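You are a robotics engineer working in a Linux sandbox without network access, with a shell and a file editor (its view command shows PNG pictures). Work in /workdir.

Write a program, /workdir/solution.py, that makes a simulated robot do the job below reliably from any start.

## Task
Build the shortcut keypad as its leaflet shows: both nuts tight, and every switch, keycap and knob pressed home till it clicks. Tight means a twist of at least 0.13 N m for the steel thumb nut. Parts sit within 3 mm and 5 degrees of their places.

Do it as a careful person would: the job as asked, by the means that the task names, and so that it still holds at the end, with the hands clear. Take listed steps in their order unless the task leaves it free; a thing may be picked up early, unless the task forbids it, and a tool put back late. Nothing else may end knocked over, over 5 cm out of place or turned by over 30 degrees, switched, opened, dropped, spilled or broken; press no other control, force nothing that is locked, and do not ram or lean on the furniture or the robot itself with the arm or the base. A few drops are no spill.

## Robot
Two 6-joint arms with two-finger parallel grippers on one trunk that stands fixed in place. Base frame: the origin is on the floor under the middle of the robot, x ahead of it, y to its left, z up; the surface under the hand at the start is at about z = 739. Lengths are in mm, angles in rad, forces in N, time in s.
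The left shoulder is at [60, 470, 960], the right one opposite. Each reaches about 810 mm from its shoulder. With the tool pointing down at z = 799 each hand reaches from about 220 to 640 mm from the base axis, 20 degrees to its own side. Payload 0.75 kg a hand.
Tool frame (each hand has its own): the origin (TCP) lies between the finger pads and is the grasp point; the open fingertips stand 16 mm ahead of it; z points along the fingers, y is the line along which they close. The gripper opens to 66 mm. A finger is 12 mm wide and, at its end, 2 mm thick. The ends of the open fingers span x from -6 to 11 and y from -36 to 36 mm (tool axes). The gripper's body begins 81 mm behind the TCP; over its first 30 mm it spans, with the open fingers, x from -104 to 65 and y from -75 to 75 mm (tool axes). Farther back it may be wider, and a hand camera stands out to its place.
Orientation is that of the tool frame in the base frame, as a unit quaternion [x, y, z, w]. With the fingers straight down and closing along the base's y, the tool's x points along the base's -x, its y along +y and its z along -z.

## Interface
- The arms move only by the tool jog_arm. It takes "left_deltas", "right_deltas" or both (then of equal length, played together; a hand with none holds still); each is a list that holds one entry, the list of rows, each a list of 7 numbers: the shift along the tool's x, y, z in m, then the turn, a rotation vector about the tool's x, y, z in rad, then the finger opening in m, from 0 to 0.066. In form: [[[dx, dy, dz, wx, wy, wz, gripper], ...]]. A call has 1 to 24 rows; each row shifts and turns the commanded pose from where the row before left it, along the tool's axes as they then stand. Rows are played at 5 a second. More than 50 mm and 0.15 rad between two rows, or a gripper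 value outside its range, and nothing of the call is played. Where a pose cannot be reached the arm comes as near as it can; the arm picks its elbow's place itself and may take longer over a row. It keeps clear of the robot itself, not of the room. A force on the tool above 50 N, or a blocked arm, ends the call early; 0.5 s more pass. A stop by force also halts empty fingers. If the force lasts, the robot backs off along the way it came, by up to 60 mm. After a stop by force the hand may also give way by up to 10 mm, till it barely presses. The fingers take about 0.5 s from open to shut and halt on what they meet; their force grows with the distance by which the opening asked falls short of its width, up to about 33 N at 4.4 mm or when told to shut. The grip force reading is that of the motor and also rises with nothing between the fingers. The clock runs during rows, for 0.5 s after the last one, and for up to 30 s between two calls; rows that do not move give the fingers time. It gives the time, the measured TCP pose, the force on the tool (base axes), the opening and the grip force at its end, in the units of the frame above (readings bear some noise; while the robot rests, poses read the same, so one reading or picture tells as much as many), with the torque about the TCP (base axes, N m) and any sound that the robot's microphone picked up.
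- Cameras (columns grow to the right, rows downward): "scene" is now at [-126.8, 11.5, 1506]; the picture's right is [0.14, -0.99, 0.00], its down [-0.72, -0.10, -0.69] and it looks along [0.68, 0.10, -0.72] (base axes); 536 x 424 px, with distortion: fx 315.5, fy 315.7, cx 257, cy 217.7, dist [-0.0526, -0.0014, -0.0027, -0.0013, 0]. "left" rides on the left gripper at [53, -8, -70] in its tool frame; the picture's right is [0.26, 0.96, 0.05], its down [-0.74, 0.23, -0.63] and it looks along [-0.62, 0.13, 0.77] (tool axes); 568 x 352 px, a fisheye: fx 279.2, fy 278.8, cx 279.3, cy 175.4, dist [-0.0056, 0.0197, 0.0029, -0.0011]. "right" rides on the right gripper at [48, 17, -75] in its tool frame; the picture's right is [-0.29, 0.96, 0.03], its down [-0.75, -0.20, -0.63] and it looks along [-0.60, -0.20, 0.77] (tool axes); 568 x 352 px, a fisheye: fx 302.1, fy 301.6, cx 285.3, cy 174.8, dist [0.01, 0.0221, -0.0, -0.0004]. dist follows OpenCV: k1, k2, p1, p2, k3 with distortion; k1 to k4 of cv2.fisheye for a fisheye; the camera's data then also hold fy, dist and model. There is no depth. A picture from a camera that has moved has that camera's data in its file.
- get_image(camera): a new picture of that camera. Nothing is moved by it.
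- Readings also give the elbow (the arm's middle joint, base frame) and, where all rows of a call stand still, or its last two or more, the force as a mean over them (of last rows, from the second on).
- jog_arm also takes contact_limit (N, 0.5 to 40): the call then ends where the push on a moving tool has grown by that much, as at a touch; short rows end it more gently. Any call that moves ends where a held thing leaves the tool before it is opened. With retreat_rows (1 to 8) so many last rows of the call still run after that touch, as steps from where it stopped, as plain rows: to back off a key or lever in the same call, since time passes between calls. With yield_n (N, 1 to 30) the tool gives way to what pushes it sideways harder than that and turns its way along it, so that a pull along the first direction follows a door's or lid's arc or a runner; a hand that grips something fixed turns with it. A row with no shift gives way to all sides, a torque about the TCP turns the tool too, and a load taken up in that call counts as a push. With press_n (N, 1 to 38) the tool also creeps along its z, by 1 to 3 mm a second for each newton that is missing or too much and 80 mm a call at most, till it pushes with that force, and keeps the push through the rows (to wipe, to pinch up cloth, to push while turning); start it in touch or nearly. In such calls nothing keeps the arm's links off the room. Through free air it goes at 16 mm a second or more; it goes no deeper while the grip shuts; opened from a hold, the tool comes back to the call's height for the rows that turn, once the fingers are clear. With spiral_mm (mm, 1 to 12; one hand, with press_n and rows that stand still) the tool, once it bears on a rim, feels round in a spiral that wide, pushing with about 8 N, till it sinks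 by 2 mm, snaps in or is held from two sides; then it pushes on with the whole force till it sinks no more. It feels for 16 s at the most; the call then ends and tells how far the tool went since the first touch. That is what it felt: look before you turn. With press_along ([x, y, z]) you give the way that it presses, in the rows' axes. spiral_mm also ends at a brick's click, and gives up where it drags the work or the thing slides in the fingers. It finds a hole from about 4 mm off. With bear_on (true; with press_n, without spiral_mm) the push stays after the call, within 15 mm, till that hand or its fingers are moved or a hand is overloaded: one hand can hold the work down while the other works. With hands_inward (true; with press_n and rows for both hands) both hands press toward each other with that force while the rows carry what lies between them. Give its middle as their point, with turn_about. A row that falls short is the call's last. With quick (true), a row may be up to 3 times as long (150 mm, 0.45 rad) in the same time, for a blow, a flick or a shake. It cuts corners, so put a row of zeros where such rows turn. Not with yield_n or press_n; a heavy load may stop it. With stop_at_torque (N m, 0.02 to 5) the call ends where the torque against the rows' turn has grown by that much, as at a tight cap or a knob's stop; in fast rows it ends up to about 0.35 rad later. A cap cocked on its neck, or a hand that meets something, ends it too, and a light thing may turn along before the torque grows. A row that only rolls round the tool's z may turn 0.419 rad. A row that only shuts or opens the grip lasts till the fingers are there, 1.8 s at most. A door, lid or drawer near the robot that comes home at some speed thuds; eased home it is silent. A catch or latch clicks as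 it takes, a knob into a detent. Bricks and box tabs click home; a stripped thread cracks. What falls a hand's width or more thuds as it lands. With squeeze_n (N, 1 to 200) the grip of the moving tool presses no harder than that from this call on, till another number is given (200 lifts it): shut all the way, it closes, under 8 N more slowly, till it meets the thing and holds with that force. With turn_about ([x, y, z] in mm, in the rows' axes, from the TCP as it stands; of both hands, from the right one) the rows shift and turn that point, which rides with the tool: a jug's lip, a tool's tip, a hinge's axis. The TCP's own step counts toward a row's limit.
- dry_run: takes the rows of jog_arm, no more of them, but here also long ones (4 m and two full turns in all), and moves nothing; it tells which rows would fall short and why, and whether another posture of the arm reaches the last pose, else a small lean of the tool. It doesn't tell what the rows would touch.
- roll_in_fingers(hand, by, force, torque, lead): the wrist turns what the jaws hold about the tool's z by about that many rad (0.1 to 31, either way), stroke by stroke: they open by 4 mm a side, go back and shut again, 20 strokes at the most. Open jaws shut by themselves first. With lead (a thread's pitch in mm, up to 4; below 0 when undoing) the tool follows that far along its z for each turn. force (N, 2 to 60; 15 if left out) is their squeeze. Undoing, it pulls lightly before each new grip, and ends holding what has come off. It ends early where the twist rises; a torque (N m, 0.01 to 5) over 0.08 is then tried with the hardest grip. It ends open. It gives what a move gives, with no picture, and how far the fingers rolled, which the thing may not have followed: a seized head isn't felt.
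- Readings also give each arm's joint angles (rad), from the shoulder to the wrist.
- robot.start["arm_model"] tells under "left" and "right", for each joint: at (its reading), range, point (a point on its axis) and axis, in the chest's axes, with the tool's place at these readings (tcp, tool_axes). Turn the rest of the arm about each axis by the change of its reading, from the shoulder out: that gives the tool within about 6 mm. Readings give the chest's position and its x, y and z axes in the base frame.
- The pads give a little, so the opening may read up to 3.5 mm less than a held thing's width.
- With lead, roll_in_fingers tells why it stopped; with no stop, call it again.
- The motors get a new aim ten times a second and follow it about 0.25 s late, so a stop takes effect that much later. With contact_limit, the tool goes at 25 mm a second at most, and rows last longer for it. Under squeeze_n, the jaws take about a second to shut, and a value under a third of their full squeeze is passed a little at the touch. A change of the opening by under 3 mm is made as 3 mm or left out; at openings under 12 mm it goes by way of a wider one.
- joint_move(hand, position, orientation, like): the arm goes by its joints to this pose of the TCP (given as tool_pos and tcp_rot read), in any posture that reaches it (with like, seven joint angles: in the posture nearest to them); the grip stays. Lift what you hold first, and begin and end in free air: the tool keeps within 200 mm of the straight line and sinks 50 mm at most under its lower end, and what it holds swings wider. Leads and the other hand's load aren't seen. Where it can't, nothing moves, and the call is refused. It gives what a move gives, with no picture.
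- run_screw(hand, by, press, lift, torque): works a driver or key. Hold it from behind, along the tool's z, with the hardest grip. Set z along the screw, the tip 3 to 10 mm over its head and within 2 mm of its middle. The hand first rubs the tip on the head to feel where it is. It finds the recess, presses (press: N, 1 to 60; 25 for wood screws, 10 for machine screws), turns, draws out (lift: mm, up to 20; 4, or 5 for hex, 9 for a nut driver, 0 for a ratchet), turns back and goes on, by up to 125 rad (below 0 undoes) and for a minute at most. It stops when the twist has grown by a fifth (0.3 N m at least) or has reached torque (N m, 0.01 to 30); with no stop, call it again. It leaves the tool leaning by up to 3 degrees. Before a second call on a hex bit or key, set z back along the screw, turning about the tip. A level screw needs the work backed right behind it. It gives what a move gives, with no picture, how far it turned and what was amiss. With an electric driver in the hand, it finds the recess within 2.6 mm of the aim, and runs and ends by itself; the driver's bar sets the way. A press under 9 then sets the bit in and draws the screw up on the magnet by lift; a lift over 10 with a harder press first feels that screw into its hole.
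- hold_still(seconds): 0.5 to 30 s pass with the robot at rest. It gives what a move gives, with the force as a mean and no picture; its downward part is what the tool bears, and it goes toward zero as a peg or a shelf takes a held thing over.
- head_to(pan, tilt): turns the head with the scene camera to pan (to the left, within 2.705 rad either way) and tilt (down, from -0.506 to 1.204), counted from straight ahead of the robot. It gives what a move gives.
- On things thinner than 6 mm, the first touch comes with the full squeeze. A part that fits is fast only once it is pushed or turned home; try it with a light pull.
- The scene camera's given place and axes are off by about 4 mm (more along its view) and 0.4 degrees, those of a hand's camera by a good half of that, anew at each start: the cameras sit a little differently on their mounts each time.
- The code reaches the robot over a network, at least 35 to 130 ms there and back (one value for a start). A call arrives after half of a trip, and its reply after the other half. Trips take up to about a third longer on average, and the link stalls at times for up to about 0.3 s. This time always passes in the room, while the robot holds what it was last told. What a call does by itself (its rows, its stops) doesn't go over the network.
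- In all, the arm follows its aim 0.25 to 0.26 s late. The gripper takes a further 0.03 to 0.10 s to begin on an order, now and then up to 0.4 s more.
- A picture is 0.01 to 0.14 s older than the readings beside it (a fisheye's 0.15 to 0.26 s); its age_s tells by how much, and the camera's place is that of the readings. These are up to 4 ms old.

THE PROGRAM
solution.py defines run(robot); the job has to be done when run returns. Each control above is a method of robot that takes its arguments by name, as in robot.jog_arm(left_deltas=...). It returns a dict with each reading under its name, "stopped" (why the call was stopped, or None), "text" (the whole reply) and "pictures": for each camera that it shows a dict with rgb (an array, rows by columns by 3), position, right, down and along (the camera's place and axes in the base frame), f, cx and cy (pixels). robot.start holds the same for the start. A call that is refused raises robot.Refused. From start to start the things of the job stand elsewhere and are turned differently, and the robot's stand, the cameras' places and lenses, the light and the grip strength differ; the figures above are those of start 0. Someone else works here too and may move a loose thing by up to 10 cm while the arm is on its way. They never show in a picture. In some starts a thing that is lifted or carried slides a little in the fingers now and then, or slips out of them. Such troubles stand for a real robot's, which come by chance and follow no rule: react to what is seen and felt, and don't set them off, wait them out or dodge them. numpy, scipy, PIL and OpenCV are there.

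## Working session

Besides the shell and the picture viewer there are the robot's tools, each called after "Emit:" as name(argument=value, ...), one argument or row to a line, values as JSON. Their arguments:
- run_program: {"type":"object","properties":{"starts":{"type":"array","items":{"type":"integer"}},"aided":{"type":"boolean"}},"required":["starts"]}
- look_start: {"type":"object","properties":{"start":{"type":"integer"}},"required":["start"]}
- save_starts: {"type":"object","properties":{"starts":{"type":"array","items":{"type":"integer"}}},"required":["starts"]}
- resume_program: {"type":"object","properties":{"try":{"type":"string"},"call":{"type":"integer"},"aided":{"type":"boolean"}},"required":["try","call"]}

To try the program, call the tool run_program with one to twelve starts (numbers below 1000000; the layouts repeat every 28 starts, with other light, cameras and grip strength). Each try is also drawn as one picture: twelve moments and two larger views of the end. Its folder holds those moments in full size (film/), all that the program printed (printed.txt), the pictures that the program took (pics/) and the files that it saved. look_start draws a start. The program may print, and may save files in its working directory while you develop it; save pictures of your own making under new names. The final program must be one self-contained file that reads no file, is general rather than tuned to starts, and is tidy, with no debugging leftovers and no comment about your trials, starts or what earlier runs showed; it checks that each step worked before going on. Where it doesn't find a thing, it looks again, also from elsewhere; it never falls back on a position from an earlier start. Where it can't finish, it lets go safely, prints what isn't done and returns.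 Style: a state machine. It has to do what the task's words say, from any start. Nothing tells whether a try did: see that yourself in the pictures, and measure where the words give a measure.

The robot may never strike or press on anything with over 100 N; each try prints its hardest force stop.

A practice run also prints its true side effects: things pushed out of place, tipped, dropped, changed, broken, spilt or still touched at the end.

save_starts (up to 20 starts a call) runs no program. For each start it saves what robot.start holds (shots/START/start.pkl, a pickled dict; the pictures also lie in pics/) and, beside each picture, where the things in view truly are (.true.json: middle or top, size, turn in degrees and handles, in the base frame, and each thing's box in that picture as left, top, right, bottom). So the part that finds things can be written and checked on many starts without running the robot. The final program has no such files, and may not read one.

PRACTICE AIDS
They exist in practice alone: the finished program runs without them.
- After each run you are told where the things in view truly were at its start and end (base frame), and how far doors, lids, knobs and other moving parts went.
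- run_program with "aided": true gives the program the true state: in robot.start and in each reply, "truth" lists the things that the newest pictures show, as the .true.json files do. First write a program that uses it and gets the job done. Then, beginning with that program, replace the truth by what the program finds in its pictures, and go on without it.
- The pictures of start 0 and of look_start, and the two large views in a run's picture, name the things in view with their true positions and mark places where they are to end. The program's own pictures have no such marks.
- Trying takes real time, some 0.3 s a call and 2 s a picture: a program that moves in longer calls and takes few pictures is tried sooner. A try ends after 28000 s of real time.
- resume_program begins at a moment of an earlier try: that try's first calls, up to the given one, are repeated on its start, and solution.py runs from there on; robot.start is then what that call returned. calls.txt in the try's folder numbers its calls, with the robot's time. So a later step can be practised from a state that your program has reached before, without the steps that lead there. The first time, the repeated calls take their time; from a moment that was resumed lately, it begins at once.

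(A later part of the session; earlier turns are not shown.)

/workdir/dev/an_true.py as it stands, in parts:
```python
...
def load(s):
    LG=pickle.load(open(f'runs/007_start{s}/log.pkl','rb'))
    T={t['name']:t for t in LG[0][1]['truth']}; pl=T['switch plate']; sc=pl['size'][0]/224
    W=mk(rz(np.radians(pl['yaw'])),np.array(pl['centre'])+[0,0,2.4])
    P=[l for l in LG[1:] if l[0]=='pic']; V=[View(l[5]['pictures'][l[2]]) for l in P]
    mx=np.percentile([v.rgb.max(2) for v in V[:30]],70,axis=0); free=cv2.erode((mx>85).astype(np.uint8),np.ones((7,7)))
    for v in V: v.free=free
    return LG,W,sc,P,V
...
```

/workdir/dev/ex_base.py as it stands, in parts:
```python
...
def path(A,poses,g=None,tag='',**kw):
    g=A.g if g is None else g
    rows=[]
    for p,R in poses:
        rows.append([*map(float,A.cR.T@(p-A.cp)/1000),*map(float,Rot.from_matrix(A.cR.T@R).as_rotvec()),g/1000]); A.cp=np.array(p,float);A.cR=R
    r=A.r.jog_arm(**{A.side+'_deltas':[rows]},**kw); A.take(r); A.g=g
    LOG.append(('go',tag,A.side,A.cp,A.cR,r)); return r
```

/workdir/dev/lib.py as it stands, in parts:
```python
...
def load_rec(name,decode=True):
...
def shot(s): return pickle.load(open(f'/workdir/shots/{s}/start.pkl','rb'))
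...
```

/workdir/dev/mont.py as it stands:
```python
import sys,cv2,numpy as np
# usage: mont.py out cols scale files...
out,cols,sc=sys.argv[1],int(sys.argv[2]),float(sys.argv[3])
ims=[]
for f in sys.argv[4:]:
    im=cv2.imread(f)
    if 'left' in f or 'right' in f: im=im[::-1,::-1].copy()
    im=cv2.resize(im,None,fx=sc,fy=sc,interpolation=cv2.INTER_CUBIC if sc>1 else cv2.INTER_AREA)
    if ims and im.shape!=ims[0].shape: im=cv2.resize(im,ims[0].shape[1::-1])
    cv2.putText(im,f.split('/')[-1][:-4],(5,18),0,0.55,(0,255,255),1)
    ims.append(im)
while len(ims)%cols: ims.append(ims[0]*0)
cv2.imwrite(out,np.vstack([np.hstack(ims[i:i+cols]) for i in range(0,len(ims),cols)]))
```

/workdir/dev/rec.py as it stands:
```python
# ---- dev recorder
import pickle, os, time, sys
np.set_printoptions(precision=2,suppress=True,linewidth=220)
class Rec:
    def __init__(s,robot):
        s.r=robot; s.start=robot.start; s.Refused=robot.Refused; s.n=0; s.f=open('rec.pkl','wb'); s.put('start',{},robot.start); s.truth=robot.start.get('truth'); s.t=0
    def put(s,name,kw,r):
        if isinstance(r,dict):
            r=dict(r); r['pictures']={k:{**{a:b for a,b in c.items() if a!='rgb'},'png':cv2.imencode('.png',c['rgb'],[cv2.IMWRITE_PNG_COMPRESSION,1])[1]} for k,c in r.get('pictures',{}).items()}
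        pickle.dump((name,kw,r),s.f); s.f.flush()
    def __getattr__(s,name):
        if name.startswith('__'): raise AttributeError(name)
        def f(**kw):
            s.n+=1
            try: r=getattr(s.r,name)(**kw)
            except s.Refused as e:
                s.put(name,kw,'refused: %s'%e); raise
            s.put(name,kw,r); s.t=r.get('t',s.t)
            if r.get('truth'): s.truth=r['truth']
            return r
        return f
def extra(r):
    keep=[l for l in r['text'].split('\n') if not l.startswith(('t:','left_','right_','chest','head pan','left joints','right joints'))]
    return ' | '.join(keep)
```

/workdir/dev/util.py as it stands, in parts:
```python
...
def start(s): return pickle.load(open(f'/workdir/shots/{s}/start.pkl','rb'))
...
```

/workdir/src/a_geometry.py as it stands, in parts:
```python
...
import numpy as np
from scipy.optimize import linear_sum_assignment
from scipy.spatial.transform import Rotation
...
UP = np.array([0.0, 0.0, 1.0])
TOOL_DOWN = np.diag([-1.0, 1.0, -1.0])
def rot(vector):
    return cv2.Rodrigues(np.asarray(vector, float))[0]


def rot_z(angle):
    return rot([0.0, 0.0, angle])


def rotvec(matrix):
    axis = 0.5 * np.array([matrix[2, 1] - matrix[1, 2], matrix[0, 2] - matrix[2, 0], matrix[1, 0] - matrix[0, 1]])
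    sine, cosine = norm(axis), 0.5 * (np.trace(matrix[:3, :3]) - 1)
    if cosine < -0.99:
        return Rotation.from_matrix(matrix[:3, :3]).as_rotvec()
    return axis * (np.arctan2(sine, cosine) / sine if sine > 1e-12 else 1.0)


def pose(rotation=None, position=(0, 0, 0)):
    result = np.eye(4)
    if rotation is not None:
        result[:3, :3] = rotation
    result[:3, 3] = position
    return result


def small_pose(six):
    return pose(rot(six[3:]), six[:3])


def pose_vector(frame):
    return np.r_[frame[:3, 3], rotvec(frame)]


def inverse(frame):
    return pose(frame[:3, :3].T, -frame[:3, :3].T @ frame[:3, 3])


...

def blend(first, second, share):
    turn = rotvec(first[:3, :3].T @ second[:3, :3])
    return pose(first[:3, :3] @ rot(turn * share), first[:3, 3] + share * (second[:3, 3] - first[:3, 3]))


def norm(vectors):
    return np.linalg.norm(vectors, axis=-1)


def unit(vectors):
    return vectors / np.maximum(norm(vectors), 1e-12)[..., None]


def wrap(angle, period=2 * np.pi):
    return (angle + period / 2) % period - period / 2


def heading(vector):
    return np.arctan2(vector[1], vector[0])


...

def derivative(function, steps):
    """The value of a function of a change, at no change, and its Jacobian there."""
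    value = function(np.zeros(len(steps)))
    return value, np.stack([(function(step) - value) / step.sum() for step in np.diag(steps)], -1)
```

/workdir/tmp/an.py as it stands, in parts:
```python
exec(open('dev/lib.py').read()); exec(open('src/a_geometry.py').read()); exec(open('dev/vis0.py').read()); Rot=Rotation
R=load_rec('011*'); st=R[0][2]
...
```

View /workdir/tmp/m.png

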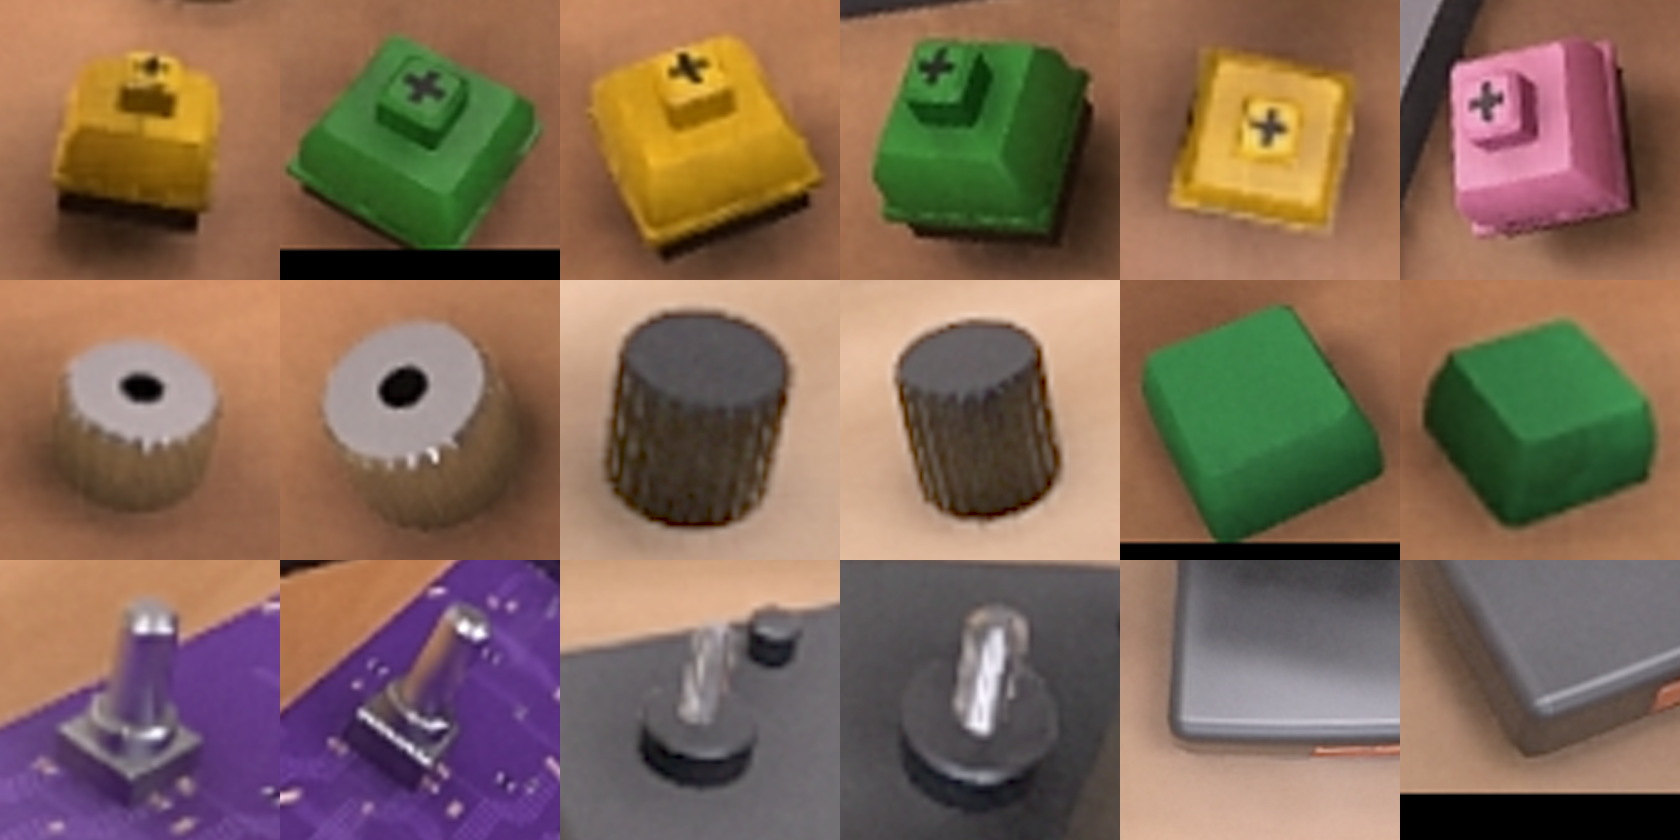

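```bash
cd /workdir && python3 - <<'E'
import pickle,numpy as np
s=pickle.load(open('shots/0/start.pkl','rb'))
print(s['arm_model']['left']['range'], s['arm_model']['left']['at']); print(np.array(s['arm_model']['left']['point'])); print(list(s.keys()))
import cv2
for k in range(0,28,3):
    s=pickle.load(open(f'shots/{k}/start.pkl','rb'))
    o=[]
    for side in ('left','right'):
        c=s['pictures'][side]; im=c['rgb'].max(2); y,x=np.mgrid[:352,:568]; r=np.hypot(x-c['cx'],y-c['cy']); r2=np.hypot(x-283.5,y-175.5)
        o.append((c['f'],round(r[im>25].max()),round(r2[im>25].max()),im[0,0],im[-1,-1]))
    print(k,o,s['left_tool_pos'],s['right_tool_pos'],s['head pan, tilt'])
E
python3 - <<'E'
import sys; sys.path.insert(0,'/workdir/dev')
from lib import *
for n,kw,r in load_rec('012_start0',False):
    if isinstance(r,dict) and (r.get('stopped') or 'press_n' in kw): print(r['text'][:100],'...',[l for l in r['text'].split('\n') if not l.startswith(('t:','left_','right_','chest','head pan'))],r['stopped']); print()
E
```

```text
[[-3.05433, 3.05433], [-1.81514, 1.22173], [0.0, 0.0], [0.03491, 3.10669], [-3.05433, 3.05433], [-1.8326, 2.19911], [-3.05433, 3.05433]] [0.42953, 0.26459, 0.0, 1.48877, -0.00105, 1.40237, 0.42865]
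[[ 60.  470.  -48.1]
 [ 60.  470.    0. ]
 [ 60.  470.    0. ]
 [183.6 413.4 274. ]
 [362.4 331.5 237.7]
 [451.8 290.6 219.5]
 [450.5 291.3 114.8]]
['stopped', 'text', 't', 'left_tool_pos', 'left_tcp_rot', 'left_contact_force', 'left_torque', 'left_finger_gap', 'left_gripper_force', 'left_joint angles', 'left_elbow', 'right_tool_pos', 'right_tcp_rot', 'right_contact_force', 'right_torque', 'right_finger_gap', 'right_gripper_force', 'right_joint angles', 'right_elbow', 'chest position', 'chest axes', 'head pan, tilt', 'pictures', 'arm_model']
0 [(279.2, 322, 326, np.uint8(4), np.uint8(1)), (302.1, 335, 333, np.uint8(63), np.uint8(26))] [449.3, 291.7, 979.6] [349.6, -54.9, 995.7] [0.141, 0.812]
3 [(288.1, 334, 333, np.uint8(0), np.uint8(30)), (294.0, 328, 333, np.uint8(1), np.uint8(33))] [270.4, 104.5, 1060.7] [375.0, -184.5, 986.1] [0.15, 0.96]
6 [(284.8, 326, 333, np.uint8(0), np.uint8(49)), (302.3, 345, 333, np.uint8(112), np.uint8(36))] [337.7, 105.2, 986.6] [442.3, -339.3, 1025.5] [-0.087, 0.96]
9 [(287.9, 340, 333, np.uint8(135), np.uint8(26)), (276.7, 337, 333, np.uint8(2), np.uint8(28))] [342.1, 91.1, 989.5] [320.5, -150.4, 1017.0] [-0.012, 0.93]
12 [(309.1, 344, 333, np.uint8(180), np.uint8(8)), (291.0, 339, 333, np.uint8(95), np.uint8(0))] [327.8, 134.9, 1020.4] [413.2, -236.8, 1015.9] [-0.093, 0.915]
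15 [(281.1, 315, 327, np.uint8(2), np.uint8(5)), (296.2, 336, 333, np.uint8(5), np.uint8(37))] [372.6, 189.7, 1015.6] [277.6, -85.0, 1068.9] [0.08, 1.021]
18 [(289.5, 327, 328, np.uint8(3), np.uint8(1)), (292.1, 333, 333, np.uint8(2), np.uint8(36))] [277.9, 82.1, 1060.8] [422.7, -272.5, 978.0] [0.171, 0.915]
21 [(303.5, 348, 333, np.uint8(90), np.uint8(18)), (295.2, 338, 333, np.uint8(1), np.uint8(28))] [322.5, 147.1, 1045.9] [277.5, -83.5, 1063.1] [0.03, 0.942]
24 [(285.3, 340, 333, np.uint8(219), np.uint8(24)), (289.5, 333, 333, np.uint8(73), np.uint8(0))] [335.7, 113.3, 1049.1] [347.7, -232.9, 1025.4] [-0.307, 0.852]
27 [(306.7, 337, 333, np.uint8(1), np.uint8(31)), (295.5, 337, 333, np.uint8(1), np.uint8(33))] [327.0, 136.0, 1025.5] [332.0, -121.9, 1011.8] [-0.187, 1.117]
t: 18.1
left_tool_pos: [480.5, 172.1, 754.6]
left_tcp_rot: [-0.028, 0.999, 0.01, -0.019]
left_contac ... ["left joints allow a turn about the tool's z of: [3.665, -2.269]", "stopped in row 8 (left hand): the force on the tool changed by as much as was asked; the commanded pose now lies on the row's line, as far along as the tool got"] stopped in row 8 (left hand): the force on the tool changed by as much as was asked; the commanded pose now lies on the row's line, as far along as the tool got

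t: 22.9
left_tool_pos: [476.8, 172.3, 754.6]
left_tcp_rot: [-0.029, 0.999, 0.011, -0.024]
left_conta ... ["left joints allow a turn about the tool's z of: [3.665, -2.269]", "stopped in row 13 (left hand): the force on the tool changed by as much as was asked; the commanded pose now lies on the row's line, as far along as the tool got"] stopped in row 13 (left hand): the force on the tool changed by as much as was asked; the commanded pose now lies on the row's line, as far along as the tool got

t: 27.4
left_tool_pos: [481.2, 171.2, 754.6]
left_tcp_rot: [-0.029, 0.999, 0.007, -0.017]
left_conta ... ["left joints allow a turn about the tool's z of: [3.665, -2.269]"] None

t: 31.2
left_tool_pos: [481.2, 171.2, 754.6]
left_tcp_rot: [-0.029, 0.999, 0.007, -0.017]
left_conta ... ["left joints allow a turn about the tool's z of: [3.665, -2.269]"] None
```

```bash
cd /workdir && python3 - <<'E'
s=open('src/a_geometry.py').read()
s=s.replace("from scipy.optimize import","from scipy.linalg import block_diag\nfrom scipy.optimize import")
i=s.index("def blend("); j=s.index("def norm(")
s=s[:i]+s[j:]
s=s.replace('''def derivative(''','''def hand(yaw, lean=0.0):
    """The tool's rotation when its camera faces along yaw and its fingers lean that way from straight down."""
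    return rot_z(yaw) @ rot([0.0, -lean, 0.0]) @ TOOL_DOWN


def placed(rotation, own_point, point):
    """The pose with this rotation that puts a point of its own on the given one."""
    return pose(rotation, point - rotation @ np.asarray(own_point, float))


def swing_between(first, second):
    return unit(np.cross(first, second)) * np.arccos(np.clip(first @ second, -1, 1))


def derivative(''')
open('src/a_geometry.py','w').write(s)
E
cat > src/b_arm.py <<'E'
# ---------------------------------------------------------------- estimation

class Estimate:
    """One Kalman filter for the parts' scale, the arms' errors and the things' poses."""

    def __init__(self):
        self.covariance = np.zeros((0, 0))
        self.owners = []
        self.scale = 0.97
        self.block = self.add(self, [0.04])

    def add(self, owner, sigmas):
        self.covariance = block_diag(self.covariance, np.diag(np.square(sigmas)))
        self.owners.append(owner)
        return np.arange(len(self.covariance) - len(sigmas), len(self.covariance))

    def correct(self, change):
        self.scale *= 1 + change[0]

    def loosen(self, block, sigmas, kept=1.0):
        """Keeps only a share of what ties these values to the rest, and adds doubt to them."""
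        self.covariance[block] *= kept
        self.covariance[:, block] *= kept
        self.covariance[block, block] += np.square(sigmas)

    def spread(self, jacobian):
        return jacobian @ self.covariance @ jacobian.T

    def update(self, jacobian, change, before, after):
        """Takes in that a function of the state changed by so much while its covariance shrank."""
        gain = np.linalg.solve(before, jacobian @ self.covariance).T
        self.covariance -= gain @ (before - after) @ gain.T
        self.covariance = (self.covariance + self.covariance.T) / 2
        for owner in self.owners:
            owner.correct(gain[owner.block] @ change)


# ---------------------------------------------------------------- arms

JOINTS = [0, 1, 3, 4, 5, 6]
WRIST = 200.0          # from the wrist's centre to the TCP
REACH = 594.0          # from the shoulder to the wrist's centre, with the elbow still bent
WIDE = 66.0
FULL_GRIP = 200


class Trouble(Exception):
    """A step did not work out; the state machine decides how to go on."""


class Chain:
    """The kinematics of one arm."""

    def __init__(self, model, chest):
        self.zero = np.array(model["at"])[JOINTS]
        self.limits = np.array(model["range"])[JOINTS]
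        self.points = np.array(model["point"])[JOINTS] + chest
        self.axes = unit(np.array(model["axis"])[JOINTS])
        self.tool = pose(Rotation.from_matrix(np.array(model["tool_axes"]).T).as_matrix(), model["tcp"] + chest)
        self.shoulder = self.points[1]

    def forward(self, joints):
        """The tool's pose and its Jacobian."""
        turn, shift = np.eye(3), np.zeros(3)
        axes, points = np.empty((6, 3)), np.empty((6, 3))
        for i in range(6):
            axes[i], points[i] = turn @ self.axes[i], turn @ self.points[i] + shift
            turn = turn @ rot(self.axes[i] * (joints[i] - self.zero[i]))
            shift = points[i] - turn @ self.points[i]
        tool = pose(turn, shift) @ self.tool
        return tool, np.vstack([np.cross(axes, tool[:3, 3] - points).T, axes.T])

    def solve(self, target, joints):
        """The joint angles for a pose, starting from the given ones."""
        weights = np.array([1, 1, 1, WRIST, WRIST, WRIST])
        for _ in range(40):
            tool, jacobian = self.forward(joints)
            error = weights * np.r_[target[:3, 3] - tool[:3, 3], rotvec(target[:3, :3] @ tool[:3, :3].T)]
            if np.abs(error).max() < 0.01:
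                break
            jacobian = jacobian * weights[:, None]
            step = np.linalg.solve(jacobian.T @ jacobian + 4 * np.eye(6), jacobian.T @ error)
            joints = joints + step * min(1.0, 0.4 / np.abs(step).max())
        return joints

    def to_wrist(self, tool):
        return tool[:3, 3] - WRIST * tool[:3, 2] - self.shoulder

    def unfold(self, tool):
        """A pose's swing from straight down, the bearing of its wrist, and its yaw counted from that bearing."""
        swing, bearing = swing_between(-UP, tool[:3, 2]), heading(self.to_wrist(tool))
        return swing, bearing, wrap(heading(-rot(-swing) @ tool[:3, 0]) - bearing)

    def between(self, start, end, step, turn=0.11):
        """Poses along the straight line, turning the way round that the wrist allows."""
        ends = []
        for tool in (start, end):
            swing, bearing, roll = self.unfold(tool)
            ends.append(np.r_[tool[:3, 3], swing, bearing + roll])
        change = ends[1] - ends[0]
        count = int(max(norm(change[:3]) / step, norm(change[3:]) / turn)) + 1
        return [pose(rot(at[3:6]) @ hand(at[6]), at[:3]) for at in np.linspace(*ends, count + 1)[1:]]

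    def reaches(self, tool, reach=REACH):
        _, bearing, roll = self.unfold(tool)
        wrist = self.to_wrist(tool)
        if norm(wrist) > reach or norm(wrist[:2]) < 130 or abs(roll) > 2.85 or abs(bearing) > 1.7:
            return False
        joints = self.solve(tool, np.array([-bearing, 0.3, 1.5, 0.0, 1.3, roll]))
        return 0.35 < joints[4] < 2.0 and abs(joints[3]) < 1.4 and abs(joints[5]) < 2.8 and joints[2] < 2.9


class Arm:
    """One arm, steered by its true pose. Its joints stick, so the command has to lead them by their slack."""

    SLACK = np.array([3.0, 20.0, 5.0, 3.0, 3.5, 2.0]) * 1e-3
    DROOP = np.array([0.0, -8.0, -1.0, 0.0, 0.0, 0.0]) * 1e-3
    OFFSET, SAG, DRIFT, MOUNT = np.arange(24).reshape(4, 6)
    DOUBT = np.r_[np.array([15, 20, 30, 40, 40, 40, 0, 6, 6, 8, 8, 0, 0.5, 0.6, 0.8, 1.2, 1.2, 1.2]) * 1e-3,
                  2.0, 2.0, 3.0, 0.004, 0.004, 0.004]

    def __init__(self, robot, side, estimate):
        self.robot, self.side, self.estimate = robot, side, estimate
        self.sign = 1 if side == "left" else -1
        self.chain = Chain(robot.start["arm_model"][side], np.round(robot.start["chest position"]))
        self.errors = np.zeros(24)
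        self.block = estimate.add(self, self.DOUBT)
        self.note(robot.start)
        self.bracket = inverse(self.read_pose) @ camera_pose(robot.start["pictures"][side])
        self.command, self.aim, self.bias = self.read_pose, self.joints, np.zeros(6)
        self.last_seen_from = self.joints
        self.opening = self.gap
        self.load = None

    def correct(self, change):
        self.errors = self.errors + change

    def note(self, reply):
        side = self.side
        self.reply = reply
        self.read_pose = pose(Rotation.from_quat(reply[side + "_tcp_rot"]).as_matrix(), reply[side + "_tool_pos"])
        self.joints = self.chain.solve(self.read_pose, np.array(reply[side + "_joint angles"])[JOINTS])
        self.gap = reply[side + "_finger_gap"]
        self.force = np.array(reply[side + "_contact_force"])

    def note_picture(self, picture):
        """The small errors that depend on the posture fade as the arm moves on."""
        self.joints = self.chain.solve(camera_pose(picture) @ inverse(self.bracket), self.joints)
        kept = np.exp(-0.005 - norm(self.joints - self.last_seen_from) / 0.8)
        self.errors[self.DRIFT] *= kept
        self.estimate.loosen(self.block[self.DRIFT], self.DOUBT[self.DRIFT] * np.sqrt(1 - kept ** 2), kept)
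        self.last_seen_from = self.joints

    def levers(self, joints):
        return -self.chain.forward(joints)[1][2] / 500

    def joint_error(self, joints):
        return self.errors[self.OFFSET] + self.errors[self.DRIFT] + self.errors[self.SAG] * self.levers(joints)

    def true_forward(self, joints):
        return self.chain.forward(joints + self.joint_error(joints))

    @property
    def tool(self):
        return self.true_forward(self.joints)[0]

    @property
    def mount(self):
        return self.bracket @ small_pose(self.errors[self.MOUNT])

    def rows_to(self, aim, opening):
        """The rows that bring the command to these joint angles."""
        step = pose_vector(inverse(self.command) @ self.chain.forward(aim)[0]) * (aim is not self.aim)
        if norm(step[:3]) > 48 or norm(step[3:]) > 0.145:
            return self.rows_to((self.aim + aim) / 2, opening) + self.rows_to(aim, opening)
        step = np.r_[step[:3].round(1), step[3:].round(4)]
        self.command, self.aim, self.opening = self.command @ small_pose(step), aim, float(opening)
        return [[*(step[:3] / 1000).tolist(), *step[3:].tolist(), self.opening / 1000]]

    def play(self, aims, opening=None, **options):
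        """Sends the joints' aims; gives the reason of a stop."""
        rows = [row for aim in aims for row in self.rows_to(aim, self.opening if opening is None else opening)]
        for first in range(0, len(rows), 24):
            self.note(self.robot.jog_arm(**{self.side + "_deltas": [rows[first:first + 24]]}, **options))
            if self.reply["stopped"]:
                self.command, self.aim, self.bias = self.read_pose, self.joints, np.zeros(6)
                break
        return self.reply["stopped"]

    def move(self, *targets, step=30.0, opening=None, rest=1, free=True, **options):
        """Goes through the poses on straight lines. In free air, what the joints end up short by is learnt."""
        joints, start, aims = self.joints, self.tool, []
        lead = np.clip(self.aim - joints - self.bias, -self.SLACK, self.SLACK)
        for target in targets:
            for tool in self.chain.between(start, target, step):
                true = self.chain.solve(tool, joints + self.joint_error(joints))
                last, joints = joints, true - self.joint_error(true)
                lead = np.clip(lead + (joints - last) * self.SLACK / 1e-3, -self.SLACK, self.SLACK)
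                aims.append(joints + self.bias + lead)
            start = target
        stopped = self.play(aims + aims[-1:] * rest, opening, **options)
        if free and not stopped:
            self.bias = self.bias + 0.8 * np.clip(joints - self.joints, -0.03, 0.03)
        return stopped

    def grip(self, opening, rows=1, **options):
        self.play([self.aim] * rows, opening, **options)
        return self.gap


def camera_pose(picture):
    axes = np.stack([picture["right"], picture["down"], picture["along"]], 1)
    return pose(Rotation.from_matrix(axes).as_matrix(), picture["position"])


E
cat > tmp/a.py <<'E'
import sys; sys.path.insert(0,'dev')
from lib import *
exec(open('src/a_geometry.py').read()+open('src/b_arm.py').read())
class R: start=shot(0)
e=Estimate(); A=Arm(R,'left',e); B=Arm(R,'right',e)
print(A.joints,A.chain.unfold(A.tool),B.joints,B.chain.unfold(B.tool))
T=pose(hand(0.5),[400,300,800]); print(A.chain.solve(T,A.joints),A.chain.unfold(T),A.chain.reaches(T))
import time; t=time.time()
for i in range(100): A.chain.reaches(T)
print((time.time()-t)*10,'ms')
print(A.bracket)
E
python3 tmp/a.py
```

```text
[ 0.43  0.27  1.49 -0.    1.4   0.43] (array([ 0.01,  0.01, -0.  ]), np.float64(-0.43054436314527345), np.float64(0.43054409955894224)) [0.96 0.56 0.97 0.   1.63 0.96] (array([-0.01,  0.01,  0.  ]), np.float64(0.9617662040806143), np.float64(-0.9597666090214552))
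[0.46 0.39 1.97 0.   0.78 0.96] (array([ 0., -0.,  0.]), np.float64(-0.4636476090008061), np.float64(0.9636476090008061)) True
0.5961465835571289 ms
[[  0.26  -0.74  -0.62  53.63]
 [  0.96   0.24   0.13  -7.65]
 [  0.05  -0.63   0.77 -68.92]
 [  0.     0.     0.     1.  ]]
```

```bash
cd /workdir && cat > dev/ex7.py <<'E'
def run(robot):
    robot=Rec(robot); out=open('out.txt','w')
    T={t['name']:t for t in robot.truth}
    est=Estimate(); arms=[Arm(robot,s,est) for s in ('left','right')]
    park=lambda a:a.move(pose(hand(0),[290,a.sign*480,920]),step=45)
    for a in arms: park(a)
    robot.get_image(camera='scene')
    robot.head_to(pan=0.0,tilt=0.9); robot.get_image(camera='scene')
    base=np.array(T['keypad base']['centre']); bench=T['keypad base']['foot_top_z'][0]
    for a in arms:
        def go(R,own,p,tag):
            P=placed(R,own,np.array(p,float))
            if not a.chain.reaches(P): print('skip',tag,file=out); return False
            a.move(P,step=45,rest=2); robot.get_image(camera=a.side)
            print(robot.n,robot.t,a.side,tag,a.tool[:3,3]-P[:3,3],(a.bias*1000).round(),extra(a.reply),file=out,flush=True); return True
        b=max([np.array(T[n]['centre']) for n in ('keypad circuit board','switch plate')],key=lambda c:c[1]*a.sign)
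        be=heading(b-a.chain.shoulder)
        for roll,out_,side in [(0,0,0),(0.9,0,0.4),(2.2,0.3,0),(1.4,-0.3,0),(-0.2,0.3,-0.3),(-1.2,0,-0.4),(-2.3,0.1,0.3),(-0.8,-0.3,0.2)]:
            for more in (0,0.2,0.4):
                if go(rot_z(be)@rot([side,-out_-more,0])@hand(roll),[-5,0,115],b,(roll,out_,side)): break
        for x,y,yaw,lean in [(260,360,0,0),(260,110,0,0),(400,110,0,0.1),(400,360,0,0.1),(base[0]+60,380,0,0.35),(base[0]+40,140,0,0.35),(base[0]+20,base[1]*a.sign,-0.6,0.5)]:
            for more in (0,0.2,0.4):
                if go(hand(yaw*a.sign,lean+more),[-10,0,160],[x,y*a.sign,bench],(x,y)): break
        park(a)
E
cat src/a_geometry.py src/b_arm.py dev/rec.py dev/ex7.py > solution.py
```

```text
(no output)
```

Emit:
run_program(
  starts=[0,3,5,12,20,24],
  aided=true,
)

```text
start 0: the program ran to its end; ended at 86 s after 61 calls; force stops 0; side effects: none; picture: runs/013_start0/film.png
truly, at the start (base frame, mm): keypad base middle [575.0, 106.0, 753.0], turned -76.0 degrees; keypad circuit board middle [401.0, -58.0, 749.0], turned -91.0 degrees; switch plate middle [367.0, 244.0, 762.0], turned -75.0 degrees; steel thumb nut middle [446.0, 207.0, 744.0], turned 48.0 degrees; steel thumb nut middle [393.0, 99.0, 744.0], turned -71.0 degrees; pink key switch middle [510.0, 263.0, 748.0], turned -145.0 degrees; orange key switch middle [465.0, 1.0, 748.0], turned -21.0 degrees; yellow key switch middle [437.0, 255.0, 748.0], turned 15.0 degrees; red key switch middle [591.0, 410.0, 748.0], turned 41.0 degrees; green key switch middle [428.0, 313.0, 748.0], turned -95.0 degrees; blue key switch middle [308.0, 205.0, 748.0], turned -52.0 degrees; white key switch middle [424.0, 392.0, 748.0], turned 22.0 degrees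; pink keycap middle [600.0, 325.0, 744.0], turned 82.0 degrees; orange keycap middle [612.0, -80.0, 744.0], turned 96.0 degrees; yellow keycap middle [476.0, -33.0, 744.0], turned 4.0 degrees; red keycap middle [565.0, -49.0, 744.0], turned -130.0 degrees
truly, at the end (base frame, mm): keypad base middle [575.0, 106.0, 753.0], turned -76.0 degrees; keypad circuit board middle [401.0, -58.0, 749.0], turned -91.0 degrees; switch plate middle [367.0, 244.0, 762.0], turned -75.0 degrees; steel thumb nut middle [393.0, 99.0, 744.0], turned -71.0 degrees; pink key switch middle [510.0, 263.0, 748.0], turned -145.0 degrees; orange key switch middle [465.0, 1.0, 748.0], turned -21.0 degrees; yellow key switch middle [437.0, 255.0, 748.0], turned 15.0 degrees; green key switch middle [428.0, 313.0, 748.0], turned -95.0 degrees; blue key switch middle [308.0, 205.0, 748.0], turned -52.0 degrees; white key switch middle [424.0, 392.0, 748.0], turned 22.0 degrees; pink keycap middle [600.0, 325.0, 744.0], turned 82.0 degrees; orange keycap middle [612.0, -80.0, 744.0], turned 96.0 degrees; yellow keycap middle [476.0, -33.0, 744.0], turned 4.0 degrees; red keycap middle [565.0, -49.0, 744.0], turned -130.0 degrees; green keycap middle [462.0, 118.0, 744.0], turned -80.0 degrees; blue keycap middle [493.0, -101.0, 744.0], turned -108.0 degrees

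start 3: the program ran to its end; ended at 89 s after 61 calls; force stops 0; side effects: none; picture: runs/013_start3/film.png
truly, at the start (base frame, mm): keypad base middle [469.0, -45.0, 740.0], turned 96.0 degrees; keypad circuit board middle [330.0, 227.0, 745.0], turned -82.0 degrees; switch plate middle [315.0, -3.0, 738.0], turned 90.0 degrees; steel thumb nut middle [266.0, 269.0, 730.0], turned 94.0 degrees; steel thumb nut middle [555.0, -6.0, 730.0], turned 0.0 degrees; blue key switch middle [282.0, 371.0, 734.0], turned 10.0 degrees; orange key switch middle [498.0, 132.0, 734.0], turned -144.0 degrees; yellow key switch middle [417.0, 172.0, 734.0], turned -31.0 degrees; green key switch middle [275.0, 136.0, 734.0], turned 149.0 degrees; red key switch middle [625.0, 341.0, 734.0], turned -56.0 degrees; white key switch middle [508.0, 275.0, 740.0], turned -118.0 degrees; blue keycap middle [451.0, -220.0, 730.0], turned 46.0 degrees; orange keycap middle [430.0, 117.0, 730.0], turned -164.0 degrees; yellow keycap middle [298.0, -139.0, 730.0], turned 127.0 degrees; green keycap middle [356.0, -183.0, 730.0], turned -122.0 degrees; pink keycap middle [527.0, 88.0, 730.0], turned 16.0 degrees
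truly, at the end (base frame, mm): keypad base middle [469.0, -45.0, 740.0], turned 96.0 degrees; keypad circuit board middle [330.0, 227.0, 745.0], turned -82.0 degrees; switch plate middle [315.0, -3.0, 738.0], turned 90.0 degrees; steel thumb nut middle [555.0, -6.0, 730.0], turned 0.0 degrees; orange key switch middle [498.0, 132.0, 734.0], turned -144.0 degrees; yellow key switch middle [417.0, 172.0, 734.0], turned -31.0 degrees; red key switch middle [625.0, 341.0, 734.0], turned -56.0 degrees; white key switch middle [508.0, 275.0, 740.0], turned -118.0 degrees; blue keycap middle [451.0, -220.0, 730.0], turned 46.0 degrees; orange keycap middle [430.0, 117.0, 730.0], turned -164.0 degrees; yellow keycap middle [298.0, -139.0, 730.0], turned 127.0 degrees; green keycap middle [356.0, -183.0, 730.0], turned -122.0 degrees; pink keycap middle [527.0, 88.0, 730.0], turned 16.0 degrees; red keycap middle [384.0, 13.0, 730.0], turned -48.0 degrees; white keycap middle [427.0, 217.0, 730.0], turned 12.0 degrees; black knob middle [564.0, 239.0, 733.0], turned -77.0 degrees

start 5: the program ran to its end; ended at 86 s after 61 calls; force stops 0; side effects: none; picture: runs/013_start5/film.png
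truly, at the start (base frame, mm): keypad base middle [502.0, 78.0, 755.0], turned -74.0 degrees; keypad circuit board middle [366.0, -99.0, 751.0], turned 100.0 degrees; switch plate middle [313.0, 185.0, 762.0], turned -81.0 degrees; steel thumb nut middle [477.0, -75.0, 745.0], turned 101.0 degrees; steel thumb nut middle [429.0, 37.0, 745.0], turned -140.0 degrees; green key switch middle [597.0, 378.0, 749.0], turned -74.0 degrees; orange key switch middle [349.0, 308.0, 749.0], turned 137.0 degrees; yellow key switch middle [492.0, 279.0, 756.0], turned -127.0 degrees; red key switch middle [319.0, 352.0, 749.0], turned 132.0 degrees; blue key switch middle [359.0, 248.0, 749.0], turned -68.0 degrees; pink key switch middle [417.0, 199.0, 749.0], turned -58.0 degrees; white key switch middle [383.0, 114.0, 749.0], turned 74.0 degrees; green keycap middle [461.0, -269.0, 745.0], turned -53.0 degrees; orange keycap middle [506.0, -154.0, 745.0], turned 129.0 degrees; yellow keycap middle [602.0, -164.0, 745.0], turned -177.0 degrees; red keycap middle [301.0, -73.0, 745.0], turned -170.0 degrees
truly, at the end (base frame, mm): keypad base middle [502.0, 78.0, 755.0], turned -74.0 degrees; keypad circuit board middle [366.0, -99.0, 751.0], turned 100.0 degrees; switch plate middle [313.0, 185.0, 762.0], turned -81.0 degrees; steel thumb nut middle [477.0, -75.0, 745.0], turned 101.0 degrees; steel thumb nut middle [429.0, 37.0, 745.0], turned -140.0 degrees; green key switch middle [597.0, 378.0, 749.0], turned -74.0 degrees; orange key switch middle [349.0, 308.0, 749.0], turned 137.0 degrees; yellow key switch middle [492.0, 279.0, 756.0], turned -127.0 degrees; red key switch middle [319.0, 352.0, 749.0], turned 132.0 degrees; pink key switch middle [417.0,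 199.0, 749.0], turned -58.0 degrees; white key switch middle [383.0, 114.0, 749.0], turned 74.0 degrees; green keycap middle [461.0, -269.0, 745.0], turned -53.0 degrees; orange keycap middle [506.0, -154.0, 745.0], turned 129.0 degrees; red keycap middle [301.0, -73.0, 745.0], turned -170.0 degrees; blue keycap middle [549.0, -183.0, 745.0], turned 102.0 degrees; pink keycap middle [546.0, -98.0, 745.0], turned -1.0 degrees

start 12: the program ran to its end; ended at 86 s after 61 calls; force stops 0; side effects: none; picture: runs/013_start12/film.png
truly, at the start (base frame, mm): keypad base middle [455.0, 37.0, 742.0], turned -86.0 degrees; keypad circuit board middle [310.0, 190.0, 747.0], turned -94.0 degrees; switch plate middle [322.0, -120.0, 740.0], turned -85.0 degrees; steel thumb nut middle [656.0, -302.0, 732.0], turned 126.0 degrees; steel thumb nut middle [348.0, 267.0, 732.0], turned 89.0 degrees; green key switch middle [540.0, 15.0, 736.0], turned -168.0 degrees; orange key switch middle [586.0, 276.0, 735.0], turned 9.0 degrees; yellow key switch middle [555.0, 354.0, 736.0], turned 112.0 degrees; red key switch middle [360.0, 152.0, 736.0], turned 42.0 degrees; blue key switch middle [474.0, 265.0, 742.0], turned 57.0 degrees; pink key switch middle [617.0, 305.0, 736.0], turned -91.0 degrees; white key switch middle [489.0, 354.0, 736.0], turned 153.0 degrees; green keycap middle [486.0, -251.0, 732.0], turned 65.0 degrees; orange keycap middle [567.0, -258.0, 732.0], turned 89.0 degrees; yellow keycap middle [518.0, 94.0, 732.0], turned -51.0 degrees; red keycap middle [545.0, -43.0, 732.0], turned 89.0 degrees
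truly, at the end (base frame, mm): keypad base middle [455.0, 37.0, 742.0], turned -86.0 degrees; keypad circuit board middle [310.0, 190.0, 747.0], turned -94.0 degrees; switch plate middle [322.0, -120.0, 740.0], turned -85.0 degrees; green key switch middle [540.0, 15.0, 736.0], turned -168.0 degrees; orange key switch middle [586.0, 276.0, 735.0], turned 9.0 degrees; yellow key switch middle [555.0, 354.0, 736.0], turned 112.0 degrees; red key switch middle [360.0, 152.0, 736.0], turned 42.0 degrees; blue key switch middle [474.0, 265.0, 742.0], turned 57.0 degrees; pink key switch middle [617.0, 305.0, 736.0], turned -91.0 degrees; green keycap middle [486.0, -251.0, 732.0], turned 65.0 degrees; yellow keycap middle [518.0, 94.0, 732.0], turned -51.0 degrees; red keycap middle [545.0, -43.0, 732.0], turned 89.0 degrees; blue keycap middle [436.0, -187.0, 732.0], turned 176.0 degrees; white keycap middle [339.0, 14.0, 732.0], turned 83.0 degrees; green shorts middle [340.0, 521.0, 759.0], its own corners (two of the hem, then the upper outer ends) [[295.0, 549.0, 729.0], [333.0, 440.0, 729.0], [377.0, 481.0, 731.0], [395.0, 517.0, 729.0]], the middle of its top edge [452.0, 505.0, 747.0], 23% lying open; power lead middle [400.0, -493.0, 730.0]

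start 20: the program ran to its end; ended at 89 s after 61 calls; force stops 0; side effects: none; picture: runs/013_start20/film.png
truly, at the start (base frame, mm): keypad base middle [508.0, 8.0, 758.0], turned -85.0 degrees; keypad circuit board middle [382.0, -96.0, 753.0], turned 86.0 degrees; switch plate middle [337.0, 189.0, 765.0], turned -91.0 degrees; steel thumb nut middle [437.0, -38.0, 748.0], turned -130.0 degrees; steel thumb nut middle [407.0, 168.0, 748.0], turned -82.0 degrees; green key switch middle [591.0, 235.0, 752.0], turned -28.0 degrees; orange key switch middle [652.0, 304.0, 752.0], turned 152.0 degrees; yellow key switch middle [575.0, 41.0, 752.0], turned 151.0 degrees; red key switch middle [400.0, 246.0, 752.0], turned 46.0 degrees; pink key switch middle [553.0, 156.0, 752.0], turned 87.0 degrees; blue key switch middle [419.0, 296.0, 752.0], turned 2.0 degrees; white key switch middle [399.0, 77.0, 752.0], turned -103.0 degrees; green keycap middle [334.0, -246.0, 748.0], turned 53.0 degrees; orange keycap middle [591.0, 128.0, 748.0], turned -63.0 degrees; yellow keycap middle [571.0, 1.0, 748.0], turned -161.0 degrees; red keycap middle [438.0, -203.0, 748.0], turned 7.0 degrees
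truly, at the end (base frame, mm): keypad base middle [508.0, 8.0, 758.0], turned -85.0 degrees; keypad circuit board middle [382.0, -96.0, 753.0], turned 86.0 degrees; switch plate middle [337.0, 189.0, 765.0], turned -91.0 degrees; steel thumb nut middle [437.0, -38.0, 748.0], turned -130.0 degrees; steel thumb nut middle [407.0, 168.0, 748.0], turned -82.0 degrees; green key switch middle [591.0, 235.0, 752.0], turned -28.0 degrees; orange key switch middle [652.0, 304.0, 752.0], turned 152.0 degrees; yellow key switch middle [575.0, 41.0, 752.0], turned 151.0 degrees; pink key switch middle [553.0, 156.0, 752.0], turned 87.0 degrees; white key switch middle [399.0, 77.0, 752.0], turned -103.0 degrees; green keycap middle [334.0, -246.0, 748.0], turned 53.0 degrees; orange keycap middle [591.0, 128.0, 748.0], turned -63.0 degrees; yellow keycap middle [571.0, 1.0, 748.0], turned -161.0 degrees; red keycap middle [438.0, -203.0, 748.0], turned 7.0 degrees; pink keycap middle [529.0, -311.0, 748.0], turned -65.0 degrees; blue keycap middle [318.0, -56.0, 748.0], turned 25.0 degrees

start 24: the program ran to its end; ended at 85 s after 61 calls; force stops 0; side effects: none; picture: runs/013_start24/film.png
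truly, at the start (base frame, mm): keypad base middle [392.0, -114.0, 744.0], turned -97.0 degrees; keypad circuit board middle [265.0, -226.0, 740.0], turned 91.0 degrees; switch plate middle [294.0, 129.0, 751.0], turned 89.0 degrees; steel thumb nut middle [321.0, -381.0, 735.0], turned -88.0 degrees; steel thumb nut middle [294.0, -50.0, 735.0], turned 174.0 degrees; blue key switch middle [500.0, 123.0, 739.0], turned 148.0 degrees; yellow key switch middle [411.0, 210.0, 739.0], turned 91.0 degrees; pink key switch middle [495.0, -40.0, 739.0], turned 171.0 degrees; red key switch middle [574.0, 221.0, 739.0], turned 90.0 degrees; green key switch middle [201.0, -19.0, 739.0], turned -61.0 degrees; white key switch middle [460.0, 206.0, 739.0], turned 137.0 degrees; blue keycap middle [315.0, -84.0, 734.0], turned -33.0 degrees; orange keycap middle [424.0, -326.0, 734.0], turned 84.0 degrees; yellow keycap middle [449.0, -259.0, 734.0], turned 109.0 degrees; pink keycap middle [485.0, -333.0, 734.0], turned -133.0 degrees; red keycap middle [467.0, 24.0, 734.0], turned -176.0 degrees
truly, at the end (base frame, mm): keypad base middle [392.0, -114.0, 744.0], turned -97.0 degrees; keypad circuit board middle [265.0, -226.0, 740.0], turned 91.0 degrees; switch plate middle [294.0, 129.0, 751.0], turned 89.0 degrees; steel thumb nut middle [321.0, -381.0, 735.0], turned -88.0 degrees; steel thumb nut middle [294.0, -50.0, 735.0], turned 174.0 degrees; blue key switch middle [500.0, 123.0, 739.0], turned 148.0 degrees; orange key switch middle [505.0, 11.0, 739.0], turned -17.0 degrees; yellow key switch middle [411.0, 210.0, 739.0], turned 91.0 degrees; pink key switch middle [495.0, -40.0, 739.0], turned 171.0 degrees; red key switch middle [574.0, 221.0, 739.0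], turned 90.0 degrees; blue keycap middle [315.0, -84.0, 734.0], turned -33.0 degrees; orange keycap middle [424.0, -326.0, 734.0], turned 84.0 degrees; yellow keycap middle [449.0, -259.0, 734.0], turned 109.0 degrees; pink keycap middle [485.0, -333.0, 734.0], turned -133.0 degrees; red keycap middle [467.0, 24.0, 734.0], turned -176.0 degrees; green keycap middle [333.0, -296.0, 734.0], turned 30.0 degrees
```

```bash
cd /workdir && cut -c1-150 runs/013_start0/out.txt | head -34; python3 dev/mont.py tmp/m.png 4 0.8 $(ls runs/013_start3/pics/*_left.png | tail -n +2 | sed -n '1p;3p;5p;7p;9,15p') $(ls runs/013_start3/pics/*_right.png | tail -n 5)
```

```text
7 8.2 left (0, 0, 0) [-3.97  7.14 -5.1 ] [-5. -0. -2.  4. -5. -5.] 
9 11.0 left (0.9, 0, 0.4) [ 1.59  1.13 -2.5 ] [-2. -7. -2.  9. -3. -8.] 
11 14.7 left (2.2, 0.3, 0) [ 3.3  -1.03  4.37] [ 0.  1.  0. 10.  3. -6.] 
13 17.7 left (1.4, -0.3, 0) [-1.79 -0.17 -3.62] [ 0. -8.  2.  4. -1. -4.] 
15 21.9 left (-0.2, 0.3, -0.3) [ 1.61 -0.14  5.41] [ 3.  6. -1. -2.  1.  2.] 
17 25.0 left (-1.2, 0, -0.4) [-4.04  0.5  -4.61] [ 1.  1. -8. -2.  3.  1.] 
19 28.4 left (-2.3, 0.1, 0.3) [ 2.21 -0.38 -0.43] [ 1. -4. -4.  6.  2. -3.] 
21 32.6 left (-0.8, -0.3, 0.2) [ 0.13 -0.12 -0.83] [ 1. -9.  0.  6. -2.  0.] 
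23 36.4 left (260, 360) [ 1.6 -2.7  4.3] [-2.  6.  1.  3.  3. -1.] 
25 38.6 left (260, 110) [ 1.9  5.7 -9.6] [  2.  -5. -11.  12.  10.   1.] 
27 40.3 left (400, 110) [-0.38 -3.   -2.  ] [ -2. -18.   4.  12.  -1. -10.] 
29 42.5 left (400, 360) [ 4.82 -0.2   6.9 ] [  9. -11.  16.  -2.  -6.   8.] 
31 44.5 left (np.float64(635.0), 380) [-5.24 -3.5  -3.57] [ 3. -8.  3. -7. -3. 10.] 
33 46.8 left (np.float64(615.0), 140) [-1.34  0.4  -0.97] [-1. -8. -0.  2. -6. -0.] 
35 49.2 left (np.float64(595.0), np.float64(106.0)) [ 1.35 -0.37 -1.32] [ -0. -11.  -0.   6.   2.  -4.] 
38 55.0 right (0, 0, 0) [ -3.11  -2.05 -10.8 ] [  3.   6. -25.  -5.  11.   6.] 
skip (0.9, 0, 0.4)
skip (0.9, 0, 0.4)
skip (0.9, 0, 0.4)
skip (2.2, 0.3, 0)
skip (2.2, 0.3, 0)
skip (2.2, 0.3, 0)
skip (1.4, -0.3, 0)
skip (1.4, -0.3, 0)
skip (1.4, -0.3, 0)
40 57.0 right (-0.2, 0.3, -0.3) [2.35 5.75 3.51] [ 1. -0. -5. -3.  4.  2.] 
42 60.1 right (-1.2, 0, -0.4) [-1.44 -0.3  -4.01] [-2. -8. -3. -0. -0. -1.] 
44 63.5 right (-2.3, 0.1, 0.3) [ 1.5  -0.31  0.97] [ 1. -8. -1. -2.  1. -1.] 
skip (-0.8, -0.3, 0.2)
46 67.4 right (-0.8, -0.3, 0.2) [-0.77 -0.02  0.11] [ 0. -8. -1. -3. -2.  1.] 
48 70.0 right (260, 360) [-1.4  2.5  3.7] [ -4.  12.  -7. -12.   3.   0.] 
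50 72.3 right (260, 110) [ 3.2  0.5 -6.9] [-5. -8.  4.  2. -0. -5.] 
52 73.9 right (400, 110) [-2.48 -3.3  -1.7 ] [-3. -5. -6. -2. -2. -4.] 
54 76.1 right (400, 360) [4.02 2.7  7.5 ] [  2.   4.   6. -17.  -8.  10.] 
```

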